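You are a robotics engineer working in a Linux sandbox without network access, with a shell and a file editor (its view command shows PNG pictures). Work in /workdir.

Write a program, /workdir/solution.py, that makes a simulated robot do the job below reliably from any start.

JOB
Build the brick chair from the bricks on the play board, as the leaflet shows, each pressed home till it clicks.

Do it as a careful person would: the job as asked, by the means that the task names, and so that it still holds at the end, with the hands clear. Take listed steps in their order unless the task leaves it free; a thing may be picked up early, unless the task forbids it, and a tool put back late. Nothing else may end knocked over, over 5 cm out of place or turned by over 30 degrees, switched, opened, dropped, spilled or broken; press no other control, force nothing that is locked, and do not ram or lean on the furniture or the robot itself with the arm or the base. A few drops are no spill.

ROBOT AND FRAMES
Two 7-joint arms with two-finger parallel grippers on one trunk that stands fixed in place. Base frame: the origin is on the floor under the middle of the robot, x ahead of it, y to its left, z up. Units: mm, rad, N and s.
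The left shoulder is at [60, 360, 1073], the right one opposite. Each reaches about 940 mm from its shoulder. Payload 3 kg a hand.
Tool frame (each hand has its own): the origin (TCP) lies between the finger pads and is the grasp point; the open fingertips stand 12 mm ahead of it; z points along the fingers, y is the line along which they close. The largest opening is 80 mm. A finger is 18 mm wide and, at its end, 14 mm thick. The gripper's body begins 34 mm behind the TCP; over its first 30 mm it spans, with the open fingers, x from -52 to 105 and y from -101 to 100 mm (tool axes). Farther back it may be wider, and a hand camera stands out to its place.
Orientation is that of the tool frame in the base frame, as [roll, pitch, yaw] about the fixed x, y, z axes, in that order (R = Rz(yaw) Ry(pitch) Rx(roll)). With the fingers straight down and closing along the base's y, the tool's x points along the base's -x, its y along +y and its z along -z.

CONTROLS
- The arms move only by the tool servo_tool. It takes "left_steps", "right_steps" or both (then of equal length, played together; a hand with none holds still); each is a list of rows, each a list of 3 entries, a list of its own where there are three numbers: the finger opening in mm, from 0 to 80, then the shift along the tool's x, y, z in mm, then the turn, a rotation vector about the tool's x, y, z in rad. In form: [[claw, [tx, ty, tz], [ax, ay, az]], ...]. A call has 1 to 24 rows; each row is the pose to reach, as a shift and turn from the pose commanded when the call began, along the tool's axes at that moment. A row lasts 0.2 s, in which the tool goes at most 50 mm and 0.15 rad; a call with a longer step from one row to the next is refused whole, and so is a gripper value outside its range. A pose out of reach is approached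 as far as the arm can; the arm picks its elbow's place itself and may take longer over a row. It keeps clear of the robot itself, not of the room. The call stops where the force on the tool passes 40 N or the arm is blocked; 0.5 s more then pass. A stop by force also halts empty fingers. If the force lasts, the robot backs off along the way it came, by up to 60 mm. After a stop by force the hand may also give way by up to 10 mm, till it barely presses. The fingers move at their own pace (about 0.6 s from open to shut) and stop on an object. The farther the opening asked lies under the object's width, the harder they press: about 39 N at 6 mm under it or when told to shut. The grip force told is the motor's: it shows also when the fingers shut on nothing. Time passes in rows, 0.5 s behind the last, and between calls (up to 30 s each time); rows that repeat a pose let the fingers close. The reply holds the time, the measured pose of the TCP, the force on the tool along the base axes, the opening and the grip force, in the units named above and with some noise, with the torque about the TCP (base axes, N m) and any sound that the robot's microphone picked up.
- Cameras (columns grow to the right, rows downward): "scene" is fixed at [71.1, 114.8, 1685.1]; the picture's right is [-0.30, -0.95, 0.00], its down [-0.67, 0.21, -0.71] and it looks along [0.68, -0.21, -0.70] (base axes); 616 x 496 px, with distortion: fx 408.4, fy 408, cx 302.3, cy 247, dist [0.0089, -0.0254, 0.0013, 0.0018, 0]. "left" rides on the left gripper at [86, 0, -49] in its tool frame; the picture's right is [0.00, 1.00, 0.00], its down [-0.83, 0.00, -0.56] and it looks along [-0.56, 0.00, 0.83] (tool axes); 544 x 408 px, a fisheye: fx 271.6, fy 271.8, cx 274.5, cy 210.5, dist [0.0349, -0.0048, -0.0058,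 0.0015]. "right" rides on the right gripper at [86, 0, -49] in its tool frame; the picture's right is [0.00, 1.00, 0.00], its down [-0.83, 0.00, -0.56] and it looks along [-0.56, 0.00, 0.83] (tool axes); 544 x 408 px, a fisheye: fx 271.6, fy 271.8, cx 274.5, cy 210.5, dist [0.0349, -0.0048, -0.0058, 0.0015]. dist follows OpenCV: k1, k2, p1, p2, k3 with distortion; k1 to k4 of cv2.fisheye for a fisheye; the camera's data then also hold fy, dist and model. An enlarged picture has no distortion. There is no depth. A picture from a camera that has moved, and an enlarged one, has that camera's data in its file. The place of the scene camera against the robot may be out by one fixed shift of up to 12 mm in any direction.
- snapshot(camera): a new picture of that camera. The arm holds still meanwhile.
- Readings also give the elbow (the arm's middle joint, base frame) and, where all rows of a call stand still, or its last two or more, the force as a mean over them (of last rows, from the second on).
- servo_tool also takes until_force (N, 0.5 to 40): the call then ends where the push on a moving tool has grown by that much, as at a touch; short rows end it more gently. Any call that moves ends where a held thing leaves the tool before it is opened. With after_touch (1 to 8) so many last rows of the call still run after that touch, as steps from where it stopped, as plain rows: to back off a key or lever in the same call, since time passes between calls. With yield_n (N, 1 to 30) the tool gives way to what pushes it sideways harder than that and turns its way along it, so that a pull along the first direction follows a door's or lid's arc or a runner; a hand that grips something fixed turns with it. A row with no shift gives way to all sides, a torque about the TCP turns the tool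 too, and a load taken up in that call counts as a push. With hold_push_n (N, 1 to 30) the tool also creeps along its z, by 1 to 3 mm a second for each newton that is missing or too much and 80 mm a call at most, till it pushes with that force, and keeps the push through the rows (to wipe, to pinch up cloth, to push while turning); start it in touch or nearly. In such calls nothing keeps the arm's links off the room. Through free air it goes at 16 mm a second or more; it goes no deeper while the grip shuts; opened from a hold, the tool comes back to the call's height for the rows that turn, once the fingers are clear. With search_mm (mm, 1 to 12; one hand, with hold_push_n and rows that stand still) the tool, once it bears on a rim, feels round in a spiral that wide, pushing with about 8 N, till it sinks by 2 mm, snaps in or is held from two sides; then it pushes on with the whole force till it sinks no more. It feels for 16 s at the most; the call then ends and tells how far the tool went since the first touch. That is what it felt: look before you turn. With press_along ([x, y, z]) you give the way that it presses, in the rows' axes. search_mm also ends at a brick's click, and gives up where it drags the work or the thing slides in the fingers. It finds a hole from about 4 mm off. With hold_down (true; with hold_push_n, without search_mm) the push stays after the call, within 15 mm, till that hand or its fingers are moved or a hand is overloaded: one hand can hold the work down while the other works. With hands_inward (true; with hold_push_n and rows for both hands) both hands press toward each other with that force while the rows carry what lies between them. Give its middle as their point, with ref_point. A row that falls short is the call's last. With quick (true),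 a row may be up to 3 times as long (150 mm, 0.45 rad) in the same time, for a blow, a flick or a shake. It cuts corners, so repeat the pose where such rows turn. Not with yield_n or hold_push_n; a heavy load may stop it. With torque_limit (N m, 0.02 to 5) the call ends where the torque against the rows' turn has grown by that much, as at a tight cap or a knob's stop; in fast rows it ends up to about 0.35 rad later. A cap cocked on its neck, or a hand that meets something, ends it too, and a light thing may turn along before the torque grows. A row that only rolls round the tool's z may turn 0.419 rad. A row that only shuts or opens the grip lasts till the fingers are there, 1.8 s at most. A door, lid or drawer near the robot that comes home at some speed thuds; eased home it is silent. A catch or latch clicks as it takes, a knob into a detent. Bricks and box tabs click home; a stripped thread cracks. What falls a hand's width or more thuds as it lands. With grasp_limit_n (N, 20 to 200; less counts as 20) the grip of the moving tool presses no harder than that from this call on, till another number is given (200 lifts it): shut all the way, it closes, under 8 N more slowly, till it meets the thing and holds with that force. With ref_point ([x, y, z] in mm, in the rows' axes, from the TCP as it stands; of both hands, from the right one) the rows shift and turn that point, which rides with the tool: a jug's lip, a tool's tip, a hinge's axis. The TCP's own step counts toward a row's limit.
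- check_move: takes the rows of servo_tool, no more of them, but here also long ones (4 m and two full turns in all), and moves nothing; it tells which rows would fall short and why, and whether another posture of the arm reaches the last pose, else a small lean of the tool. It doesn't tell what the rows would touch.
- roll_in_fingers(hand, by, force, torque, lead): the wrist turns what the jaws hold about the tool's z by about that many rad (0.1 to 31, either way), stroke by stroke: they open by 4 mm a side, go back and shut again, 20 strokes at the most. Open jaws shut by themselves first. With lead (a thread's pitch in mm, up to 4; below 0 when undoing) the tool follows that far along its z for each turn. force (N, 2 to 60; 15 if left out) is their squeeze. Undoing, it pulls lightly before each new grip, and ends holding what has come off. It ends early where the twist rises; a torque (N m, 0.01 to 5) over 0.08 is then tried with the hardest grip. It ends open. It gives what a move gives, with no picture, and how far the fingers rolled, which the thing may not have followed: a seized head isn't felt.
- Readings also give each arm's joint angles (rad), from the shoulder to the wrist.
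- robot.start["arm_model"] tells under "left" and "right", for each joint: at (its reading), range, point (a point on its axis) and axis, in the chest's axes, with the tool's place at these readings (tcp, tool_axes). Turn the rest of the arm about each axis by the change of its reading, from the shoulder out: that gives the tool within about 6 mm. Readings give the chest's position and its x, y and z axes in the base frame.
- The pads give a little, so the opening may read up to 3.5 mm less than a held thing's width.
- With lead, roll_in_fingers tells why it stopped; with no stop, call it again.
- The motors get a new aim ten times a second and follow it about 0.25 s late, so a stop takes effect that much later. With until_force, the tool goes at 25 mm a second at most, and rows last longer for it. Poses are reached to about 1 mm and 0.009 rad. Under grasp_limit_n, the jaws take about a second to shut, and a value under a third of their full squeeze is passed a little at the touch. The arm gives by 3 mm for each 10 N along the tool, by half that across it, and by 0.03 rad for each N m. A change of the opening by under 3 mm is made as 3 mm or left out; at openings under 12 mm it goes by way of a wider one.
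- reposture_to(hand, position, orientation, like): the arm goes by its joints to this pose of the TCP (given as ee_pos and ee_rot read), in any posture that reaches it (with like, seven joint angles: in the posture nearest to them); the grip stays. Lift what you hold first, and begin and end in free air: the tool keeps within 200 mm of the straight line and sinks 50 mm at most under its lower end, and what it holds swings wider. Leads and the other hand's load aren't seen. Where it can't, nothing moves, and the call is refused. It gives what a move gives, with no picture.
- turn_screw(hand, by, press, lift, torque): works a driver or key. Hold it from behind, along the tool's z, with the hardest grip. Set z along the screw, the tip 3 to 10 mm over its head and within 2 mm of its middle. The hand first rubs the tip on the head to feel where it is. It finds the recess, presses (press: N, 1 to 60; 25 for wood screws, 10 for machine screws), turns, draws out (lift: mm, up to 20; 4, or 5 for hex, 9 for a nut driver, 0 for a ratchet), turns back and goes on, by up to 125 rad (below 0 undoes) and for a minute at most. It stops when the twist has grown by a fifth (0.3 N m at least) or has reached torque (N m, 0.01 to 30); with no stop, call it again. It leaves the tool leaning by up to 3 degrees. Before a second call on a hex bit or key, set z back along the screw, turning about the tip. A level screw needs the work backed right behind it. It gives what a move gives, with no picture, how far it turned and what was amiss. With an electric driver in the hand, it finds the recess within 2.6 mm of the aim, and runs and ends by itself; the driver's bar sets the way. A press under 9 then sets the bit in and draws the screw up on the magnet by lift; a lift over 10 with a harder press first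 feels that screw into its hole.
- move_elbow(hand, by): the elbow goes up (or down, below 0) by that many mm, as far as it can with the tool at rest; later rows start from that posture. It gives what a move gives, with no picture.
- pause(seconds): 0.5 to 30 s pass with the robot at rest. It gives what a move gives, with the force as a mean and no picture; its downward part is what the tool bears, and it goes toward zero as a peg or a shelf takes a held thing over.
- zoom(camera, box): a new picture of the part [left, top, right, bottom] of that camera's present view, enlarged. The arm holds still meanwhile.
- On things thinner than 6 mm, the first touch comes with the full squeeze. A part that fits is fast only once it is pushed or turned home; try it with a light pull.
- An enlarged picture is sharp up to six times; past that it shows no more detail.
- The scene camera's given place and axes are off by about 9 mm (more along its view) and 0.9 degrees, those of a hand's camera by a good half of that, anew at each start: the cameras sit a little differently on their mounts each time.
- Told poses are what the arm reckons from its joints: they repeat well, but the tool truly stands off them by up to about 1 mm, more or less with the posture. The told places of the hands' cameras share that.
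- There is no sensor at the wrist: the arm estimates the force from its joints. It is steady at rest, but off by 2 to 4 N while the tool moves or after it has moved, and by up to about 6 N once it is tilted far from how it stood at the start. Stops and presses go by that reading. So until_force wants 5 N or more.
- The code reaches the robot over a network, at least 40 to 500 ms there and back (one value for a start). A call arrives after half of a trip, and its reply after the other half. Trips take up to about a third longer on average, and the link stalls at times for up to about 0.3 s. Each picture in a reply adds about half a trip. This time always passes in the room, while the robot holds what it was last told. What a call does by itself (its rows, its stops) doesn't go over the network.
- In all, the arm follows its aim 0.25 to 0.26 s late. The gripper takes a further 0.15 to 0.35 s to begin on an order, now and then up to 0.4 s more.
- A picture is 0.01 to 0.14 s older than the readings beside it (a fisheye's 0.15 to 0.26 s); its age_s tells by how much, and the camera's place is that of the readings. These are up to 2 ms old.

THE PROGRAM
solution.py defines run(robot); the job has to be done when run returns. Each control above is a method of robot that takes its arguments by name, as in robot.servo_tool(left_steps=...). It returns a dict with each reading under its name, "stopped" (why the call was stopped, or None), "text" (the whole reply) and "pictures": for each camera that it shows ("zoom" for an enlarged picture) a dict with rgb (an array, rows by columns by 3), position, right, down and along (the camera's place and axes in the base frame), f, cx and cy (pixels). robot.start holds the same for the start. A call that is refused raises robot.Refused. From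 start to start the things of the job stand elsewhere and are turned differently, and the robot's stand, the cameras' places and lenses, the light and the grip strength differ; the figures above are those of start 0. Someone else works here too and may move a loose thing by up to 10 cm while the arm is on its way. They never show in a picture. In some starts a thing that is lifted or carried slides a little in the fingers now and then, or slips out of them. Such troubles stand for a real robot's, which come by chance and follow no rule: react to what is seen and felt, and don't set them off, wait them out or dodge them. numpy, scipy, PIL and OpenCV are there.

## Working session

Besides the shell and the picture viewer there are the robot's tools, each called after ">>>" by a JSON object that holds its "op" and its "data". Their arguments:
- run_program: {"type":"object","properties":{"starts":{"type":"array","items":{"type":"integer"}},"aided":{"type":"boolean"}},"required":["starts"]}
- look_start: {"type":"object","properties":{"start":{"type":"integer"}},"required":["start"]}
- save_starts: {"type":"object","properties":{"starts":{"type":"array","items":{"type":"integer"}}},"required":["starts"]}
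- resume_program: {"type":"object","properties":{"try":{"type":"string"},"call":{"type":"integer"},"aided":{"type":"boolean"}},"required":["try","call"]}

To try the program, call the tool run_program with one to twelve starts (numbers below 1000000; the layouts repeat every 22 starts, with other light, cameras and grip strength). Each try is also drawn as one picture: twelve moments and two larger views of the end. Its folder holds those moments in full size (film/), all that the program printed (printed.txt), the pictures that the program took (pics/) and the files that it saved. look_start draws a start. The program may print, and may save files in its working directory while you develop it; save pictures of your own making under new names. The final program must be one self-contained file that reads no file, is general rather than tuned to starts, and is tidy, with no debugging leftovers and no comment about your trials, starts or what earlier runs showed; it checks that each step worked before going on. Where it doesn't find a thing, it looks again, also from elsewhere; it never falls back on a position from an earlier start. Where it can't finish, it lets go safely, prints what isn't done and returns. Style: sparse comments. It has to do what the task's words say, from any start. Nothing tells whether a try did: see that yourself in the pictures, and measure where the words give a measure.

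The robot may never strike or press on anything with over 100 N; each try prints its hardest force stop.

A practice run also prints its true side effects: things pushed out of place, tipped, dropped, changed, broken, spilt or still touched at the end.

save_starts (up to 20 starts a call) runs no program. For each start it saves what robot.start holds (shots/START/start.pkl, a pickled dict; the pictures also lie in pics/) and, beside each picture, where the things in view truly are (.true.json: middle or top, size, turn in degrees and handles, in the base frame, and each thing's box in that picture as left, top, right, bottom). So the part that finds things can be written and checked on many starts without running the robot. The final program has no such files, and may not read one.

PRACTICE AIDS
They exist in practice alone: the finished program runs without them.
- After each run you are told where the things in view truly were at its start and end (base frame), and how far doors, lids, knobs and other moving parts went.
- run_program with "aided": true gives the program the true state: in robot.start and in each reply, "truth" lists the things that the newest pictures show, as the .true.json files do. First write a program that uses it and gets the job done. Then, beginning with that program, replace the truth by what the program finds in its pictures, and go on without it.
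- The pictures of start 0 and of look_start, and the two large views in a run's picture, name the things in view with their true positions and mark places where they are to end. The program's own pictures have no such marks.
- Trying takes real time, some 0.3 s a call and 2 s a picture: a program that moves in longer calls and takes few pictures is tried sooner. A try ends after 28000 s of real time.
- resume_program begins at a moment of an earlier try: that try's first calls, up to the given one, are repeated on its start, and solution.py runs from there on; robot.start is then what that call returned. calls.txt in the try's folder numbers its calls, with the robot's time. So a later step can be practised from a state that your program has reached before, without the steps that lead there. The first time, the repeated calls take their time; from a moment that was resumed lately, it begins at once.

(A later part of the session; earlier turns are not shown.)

View /workdir/v/a.png

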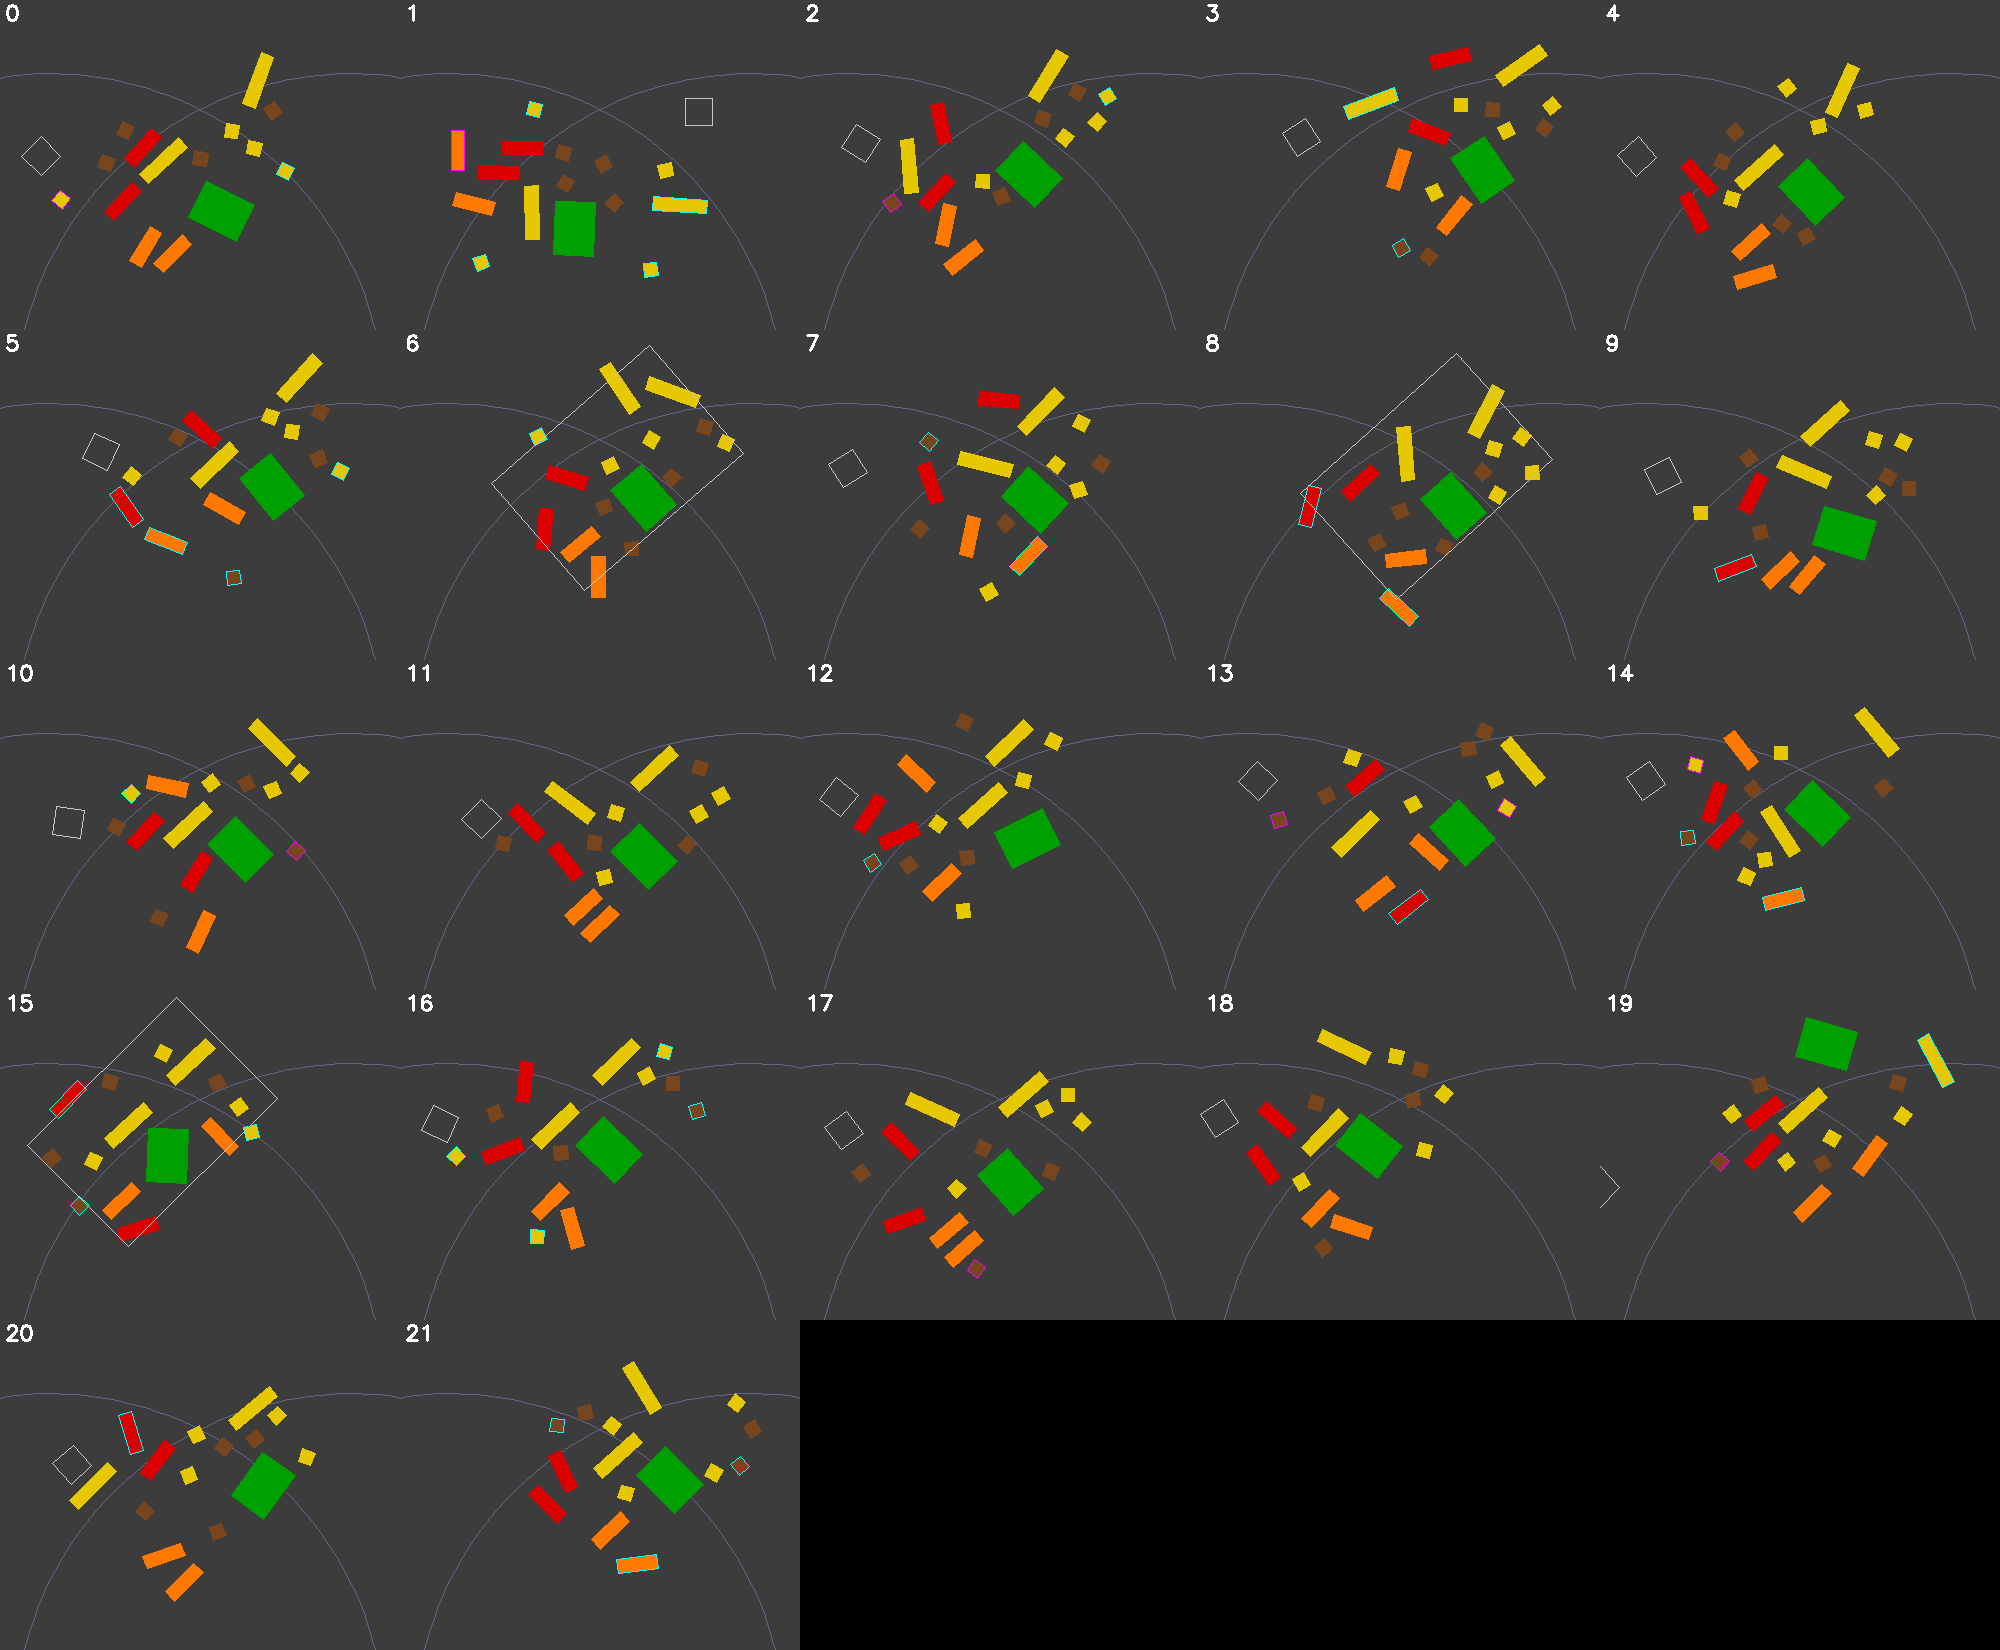

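```bash
cd /workdir/dev && cat e5.py e6.py; sed -n '/> mount/,$p' ../runs/012_start33/log.txt | cut -c1-220 | head -60
```

```text
_J=[]
_c1=Arm.call
def _c2(self,control,**k):
    r=_c1(self,control,**k)
    if self.side+'_joint angles' in r: self.q=r[self.side+'_joint angles']
    return r
Arm.call=_c2
def _mount(self):
    arm, scene, held = self.arm, self.scene, self.held
    ways = seatings(scene, arm, held, Space(scene, scene.pieces()), scene.built);slot=ways[0][1]
    def look():
        self.travel(raised(scene.base.T @ slot @ inv(held.T), 28));self.measure_held();old=scene.base.T@slot;self.locate(scene.base)
        return scene.base.T @ slot @ inv(held.T),(scene.base.T@slot)[:2,3]-old[:2,3]
    def rel(): return (inv(goal@held.T)@arm.tool@held.T)[:3,3]
    goal,_=look();rng=self.rng
    for trial in range(6):
        a=rng.uniform(0,6.3);off=1.0*np.array([np.cos(a),np.sin(a),0]);depth=(2.8,1.5)[trial%2]
        arm.move(raised(goal,6),step=8);arm.settle(raised(shifted(goal,off),6),.4,2);F=arm.force
        arm.move(raised(arm.aim,depth-6));r0=rel();f0=arm.force-F;A=arm.aim
        arm.play([shifted(A,r*np.array([np.cos(k*1.15),np.sin(k*1.15),0])) for k,r in enumerate(np.linspace(.8,2.6,23))]+[A]);r1=rel()
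        self.rise(25);goal,d=look()
        say('X spiral',depth,r0,f0,'->',r1,'base moved',d)
    for series in range(2):
        arm.move(raised(goal,6),step=8);arm.settle(raised(goal,6),.4,2);bias=arm.aim[:3,3]-arm.tool[:3,3];A=arm.aim;F=arm.force;out=[]
        for k in range(9):
            P=shifted(A,np.r_[rng.uniform(-.6,.6,2),0]);arm.play([P,P,raised(P,-2),raised(P,-3.6),raised(P,-3.6)]);out.append(f'{rel()}{(arm.force-F)[2]:.0f}')
        self.rise(25);goal,d=look();say('X pecks',*out,'moved',d)
    a=rng.uniform(0,6.3);off=1.1*np.array([np.cos(a),np.sin(a),0])
    arm.move(raised(goal,6),step=8);arm.settle(raised(shifted(goal,off),6),.4,2);arm.move(raised(arm.aim,-3));r0=rel();c=arm.clicks
    r=arm.call('servo_tool',**arm.rows([arm.aim]*2),hold_push_n=18,search_mm=2.5);arm.aim=arm.tool
    say('X search',r0,'->',rel(),arm.force,arm.clicks-c,r['text'][:300].replace('\n','|'))
    for k in range(12):
        if arm.clicks>c: break
        self.rise(25);goal,d=look();say('X moved',d)
        arm.move(raised(goal,6),step=8);arm.settle(raised(goal,6),.3,3);F=arm.force;e0=arm.aim@inv(arm.tool);b=arm.aim[:3,3]-arm.tool[:3,3]
        for j in range(4):
            arm.move(raised(arm.aim,-3.3 if j else -4));_J.append((arm.side,arm.q,arm.aim,arm.tool,arm.force-F,b))
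            if arm.clicks>c:break
    _pk.dump((_J,arm.robot.start['arm_model']),open('J.pkl','wb'))
    scene.built+=1;self.let_go(WIDTH+4);self.locate(scene.base)
    if scene.built==4: raise SystemExit
Builder.mount=_mount
def _ph(self, goal):
    arm = self.arm;a=self.rng.uniform(0,6.3)
    off=np.array([np.cos(a),np.sin(a),0])*(0.9 if self.scene.built%2==self.par else 0)
    arm.move(raised(goal, 6), step=8)
    arm.settle(raised(shifted(goal,off), 6), 0.35, 3)
    clicks, idle = arm.clicks, arm.force.copy()
    def rel(): return (inv(goal@self.held.T)@arm.tool@self.held.T)[:3,3]
    r0=rel();arm.move(raised(arm.aim,-3.2));r1=rel();f=(arm.force-idle)[2];t=arm.call('pause',seconds=.5)['clock']
    r=arm.call('servo_tool',**arm.rows([arm.aim]*2),hold_push_n=26,search_mm=3);arm.aim=arm.tool
    say('X',self.scene.built,self.held.kind.name,arm.side[0],'off',round(norm(off),1),r0,r1,f'{f:.0f}N ->',rel(),f"{r['clock']-t:.0f}s",'click',arm.clicks-clicks,(r['stopped'] or '').split('): ')[-1][:45])
    if arm.clicks==clicks:
        for _ in range(14):
            arm.move(raised(arm.aim, -2))
            if arm.clicks > clicks or arm.force[2] - idle[2] > 26: break
        say('X   ramp',rel(),arm.force-idle,arm.clicks-clicks)
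    return arm.clicks > clicks
Builder.press_home=_ph
Builder.par=1
> mount [built 1, cpu 20]
    #82 r servo t106.9 [ 555.8 -162.9  841.5] F[1.  0.7 0.7] g30.7 rows 7 err [-0.19 -0.32 -0.16] 5    
   fit #84 measure_held brown 2x2 brick+0 w4 s=0.74 [ 555.51 -162.86  823.86] y44.0 t[0.08 0.28] d[-0.32 -0.2   0.12]
   fit #86 locate green base plate+0 w5 s=0.71 [ 569.91 -102.84  790.24] y44.0 t[-0.06 -0.11] d[1.36 3.58 1.53]
    #87 r servo t112.1 [ 557.1 -159.2  820.4] F[ 0.4 -0.4 -0.3] g30.7 rows 4 err [-0.55 -0.21 -0.31] 4    
    #88 r servo t113.2 [ 557.2 -159.   820.9] F[ 1.4 -1.5  0.5] g30.7 rows 2 err [-0.32  0.3  -0.07] 3    
    #89 r servo t114.4 [ 557.4 -160.   820.9] F[-0.2  0.3  0.1] g30.7 rows 2 err [ 0.09 -0.23  0.1 ] 4    
    #90 r servo t115.5 [ 556.5 -159.9  820.8] F[1.1 0.3 0.5] g30.7 rows 2 err [-0.42 -0.51  0.16] 6    
    #91 r servo t116.7 [ 556.8 -159.8  818.7] F[0.4 1.4 3.2] g30.7 rows 2 err [-0.12 -0.41  1.26] 4    
    #93 r servo t134.6 [ 557.6 -156.7  814.3] F[0.5 1.3 3.5] g30.7 rows 2 err [ 0.68  2.69 -3.14] 16 {'hold_push_n': 26, 'search_mm': 3} click stopped in row 2 (right hand): it sank and bears again, or is held from two s
X 1 brown 2x2 brick r off 0.9 [-1.51  0.17  6.1 ] [-1.19  0.03  4.  ] 3N -> [ 1.47  1.69 -0.41] 17s click 1 it sank and bears again, or is held from two 
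    #94 r servo t135.9 [ 558.1 -156.8  814.3] F[1.1 0.2 0.8] g35.8 rows 1 err [ 0.5 -0.1  0. ] 0    
    #95 r servo t137.4 [ 558.2 -156.9  864. ] F[ 0.1  1.9 -2.2] g35.8 rows 4 err [ 0.1 -0.1 -0.3] 0    
   fit #97 locate green base plate+1 w5 s=0.73 [ 570.41 -100.75  790.17] y43.6 t[-0.07 -0.01] d[ 0.51  2.09 -0.07]
> pick [built 2, cpu 21] G(brown 2x2 brick [ 599.09 -208.15  789.5 ] y47.3 t[-0.17 -0.27] right cost 2 open 46 direct True lean [ 0.27 -0.17] spare 244) 
    #99 r servo t141.0 [ 600.  -208.5  857.9] F[ 0.6  1.4 -1.1] g49.8 rows 3 err [ 0.96 -0.26  0.1 ] 3    
   fit #101 locate brown 2x2 brick+0 w5 s=0.87 [ 598.44 -206.2   789.94] y47.1 t[-0.23 -0.21] d[-0.65  1.94  0.45]
    #103 r servo t144.8 [ 598.4 -206.   837.5] F[0.3 0.4 1.5] g45.8 rows 2 err [ 0.04  0.27 -0.74] 4    
    #104 r servo t147.1 [ 598.7 -206.2  808. ] F[0.7 2.  1.4] g45.8 rows 8 err [ 0.34  0.07 -0.24] 4 {'until_force': 9}   
    #105 r servo t148.6 [ 598.7 -206.3  808.1] F[0.9 1.6 1.3] g30.7 rows 1 err [ 0.34 -0.03 -0.14] 4    
    #106 r servo t150.2 [ 599.8 -206.   858. ] F[-0.3 -0.2  0.6] g30.7 rows 4 err [ 1.1  0.3 -0.1] 0    
   fit #108 measure_held brown 2x2 brick+0 w4 s=0.76 [ 599.66 -206.06  839.7 ] y47.2 t[-0.08 -0.23] d[ 0.29  0.12 -0.28]
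> mount [built 2, cpu 21]
    #110 r servo t154.3 [ 513.6 -110.3  842.9] F[ 0.5 -0.3  1.3] g30.7 rows 7 err [ 0.23  0.4  -0.04] 1    
   fit #112 measure_held brown 2x2 brick+0 w4 s=0.72 [ 513.71 -110.66  824.55] y43.5 t[0.04 0.06] d[-0.15 -0.17  0.05]
   fit #114 locate green base plate+1 w5 s=0.65 [ 570.65 -100.83  790.1 ] y43.7 t[-0.05 -0.06] d[ 0.24 -0.09 -0.08]
    #115 r servo t159.4 [ 514.8 -111.3  820.5] F[ 0.6 -0.4  0.1] g30.7 rows 4 err [ 1.08 -0.49 -0.33] 3    
    #116 r servo t160.5 [ 513.6 -110.3  820.5] F[ 0.9 -0.6  0.5] g30.7 rows 2 err [ 0.79  0.09 -0.6 ] 5    
    #117 r servo t161.7 [ 513.6 -111.3  821.5] F[ 1.4  0.8 -0.1] g30.7 rows 2 err [ 0.69 -0.48  0.12] 6    
    #118 r servo t162.8 [ 513.4 -110.2  820.5] F[2.8 1.3 1.3] g30.7 rows 2 err [ 0.38  0.2  -0.3 ] 8    
    #119 r servo t163.9 [ 513.7 -110.1  817.8] F[3.  0.8 2.9] g30.7 rows 2 err [0.68 0.3  0.2 ] 3    
    #121 r servo t179.1 [ 513.8 -111.3  814.8] F[ 1.  -0.7  0.8] g30.7 rows 2 err [ 0.78 -0.9  -2.8 ] 17 {'hold_push_n': 26, 'search_mm': 3} click stopped in row 2 (right hand): it sank and bears again, or is held from t
X 2 brown 2x2 brick r off 0.0 [0.21 0.64 5.67] [0.46 0.54 2.97] 2N -> [-0.39 -0.4  -0.02] 14s click 1 it sank and bears again, or is held from two 
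    #122 r servo t180.4 [ 513.9 -111.2  814.8] F[ 1.  -0.5 -0.2] g35.8 rows 1 err [0.1 0.1 0. ] 2    
    #123 r servo t182.0 [ 514.8 -111.2  864.5] F[-0.2  0.3  0.1] g35.8 rows 4 err [ 0.9 -0.  -0.3] 2    
   fit #125 locate green base plate+2 w5 s=0.69 [ 570.4  -100.51  790.  ] y44.6 t[-0.07 -0.06] d[-0.25  0.32 -0.09]
> pick [built 3, cpu 22] G(brown 2x2 brick [ 782.82 -237.88  788.99] y72.7 t[-0.85  0.18] right cost 2 open 46 direct True lean [-0.18 -0.85] spare 74) 
    #127 r servo t187.2 [ 782.6 -237.4  856.5] F[2.  0.6 1.2] g49.8 rows 9 err [ 0.14  0.39 -0.79] 3    
   fit #129 locate brown 2x2 brick+0 w5 s=0.86 [ 780.36 -235.02  789.91] y72.5 t[-0.27 -0.24] d[-2.46  2.85  0.91]
    #131 r servo t190.9 [ 780.8 -234.7  838. ] F[2.6 0.6 1. ] g45.8 rows 2 err [ 0.54  0.39 -0.2 ] 3    
    #132 r servo t193.2 [ 780.9 -234.8  807.5] F[ 2.2 -0.3  1.5] g45.8 rows 8 err [ 0.64  0.29 -0.7 ] 3 {'until_force': 9}   
    #133 r servo t195.1 [ 780.9 -234.8  807.5] F[ 2.3 -0.4  1.5] g30.7 rows 1 err [ 0.64  0.29 -0.7 ] 3    
    #134 r servo t196.6 [ 781.  -234.4  856.9] F[ 0.4 -1.  -0.9] g30.7 rows 4 err [ 0.1  0.4 -0.6] 0    
   fit #136 measure_held brown 2x2 brick+0 w4 s=0.77 [ 781.09 -234.72  839.52] y72.6 t[-0.22 -0.03] d[ 0.29  0.2  -0.06]
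> mount [built 3, cpu 22]
    #138 r servo t200.7 [626.9 -88.7 841.7] F[ 1.6 -0.7  1.2] g30.7 rows 7 err [-0.01  0.8  -0.45] 5    
   fit #140 measure_held brown 2x2 brick+0 w4 s=0.75 [627.12 -89.23 824.26] y44.9 t[-0.04 -0.3 ] d[-0.08 -0.04  0.03]
   fit #142 locate green base plate+2 w5 s=0.67 [ 570.33 -100.96  790.05] y44.5 t[ 0.07 -0.  ] d[-0.07 -0.44  0.04]
    #143 r servo t205.8 [627.3 -89.  819.9] F[0.2 0.4 0.6] g30.7 rows 4 err [ 0.31  0.91 -0.11] 6    
    #144 r servo t207.0 [628.1 -90.7 820. ] F[-0.7  1.3  0.4] g30.7 rows 2 err [ 0.89  0.58 -0.11] 3    
    #145 r servo t208.1 [627.3 -90.5 820.1] F[ 2.1  1.5 -0.6] g30.7 rows 2 err [ 0.55  0.7  -0.02] 4    
    #146 r servo t209.3 [627.5 -90.6 818.2] F[2.5 1.1 3.4] g30.7 rows 2 err [0.75 0.6  1.28] 6    
    #148 r servo t227.7 [624.9 -88.6 818. ] F[-1.3 -0.4 10. ] g30.7 rows 2 err [-1.85  2.6   1.08] 13 {'hold_push_n': 26, 'search_mm': 3}    the right tool went since the first touch: [-2.6, 1.9, 0.0]
X 3 brown 2x2 brick r off 0.9 [-0.17 -0.61  6.09] [-0.06 -0.82  4.19] 4N -> [-0.52  2.36  3.99] 17s click 0 
    #149 r servo t228.8 [625.3 -88.6 815.2] F[ 0.9 -0.9  7.9] g30.7 rows 2 err [ 0.4  0.  -0.8] 15    
    #150 r servo t229.9 [625.2 -88.4 813.5] F[ 0.6 -2.6  9.3] g30.7 rows 2 err [ 0.3  0.2 -0.5] 15  click  
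X   ramp [-0.16  2.32 -0.51] [-1.5 -4.1  9.9] 1
    #151 r servo t232.1 [625.1 -88.5 813.6] F[ 1.5 -1.7 -0.4] g35.8 rows 1 err [ 0.2  0.1 -0.4] 15    
    #152 r servo t233.7 [624.  -87.3 859. ] F[ 1.8 -0.1  0. ] g35.8 rows 4 err [-1.1  1.2 -4.6] 15    
   fit #154 locate green base plate+3 w5 s=0.66 [ 568.18 -100.17  789.94] y44.7 t[0.07 0.02] d[-2.15  0.78 -0.1 ]
```

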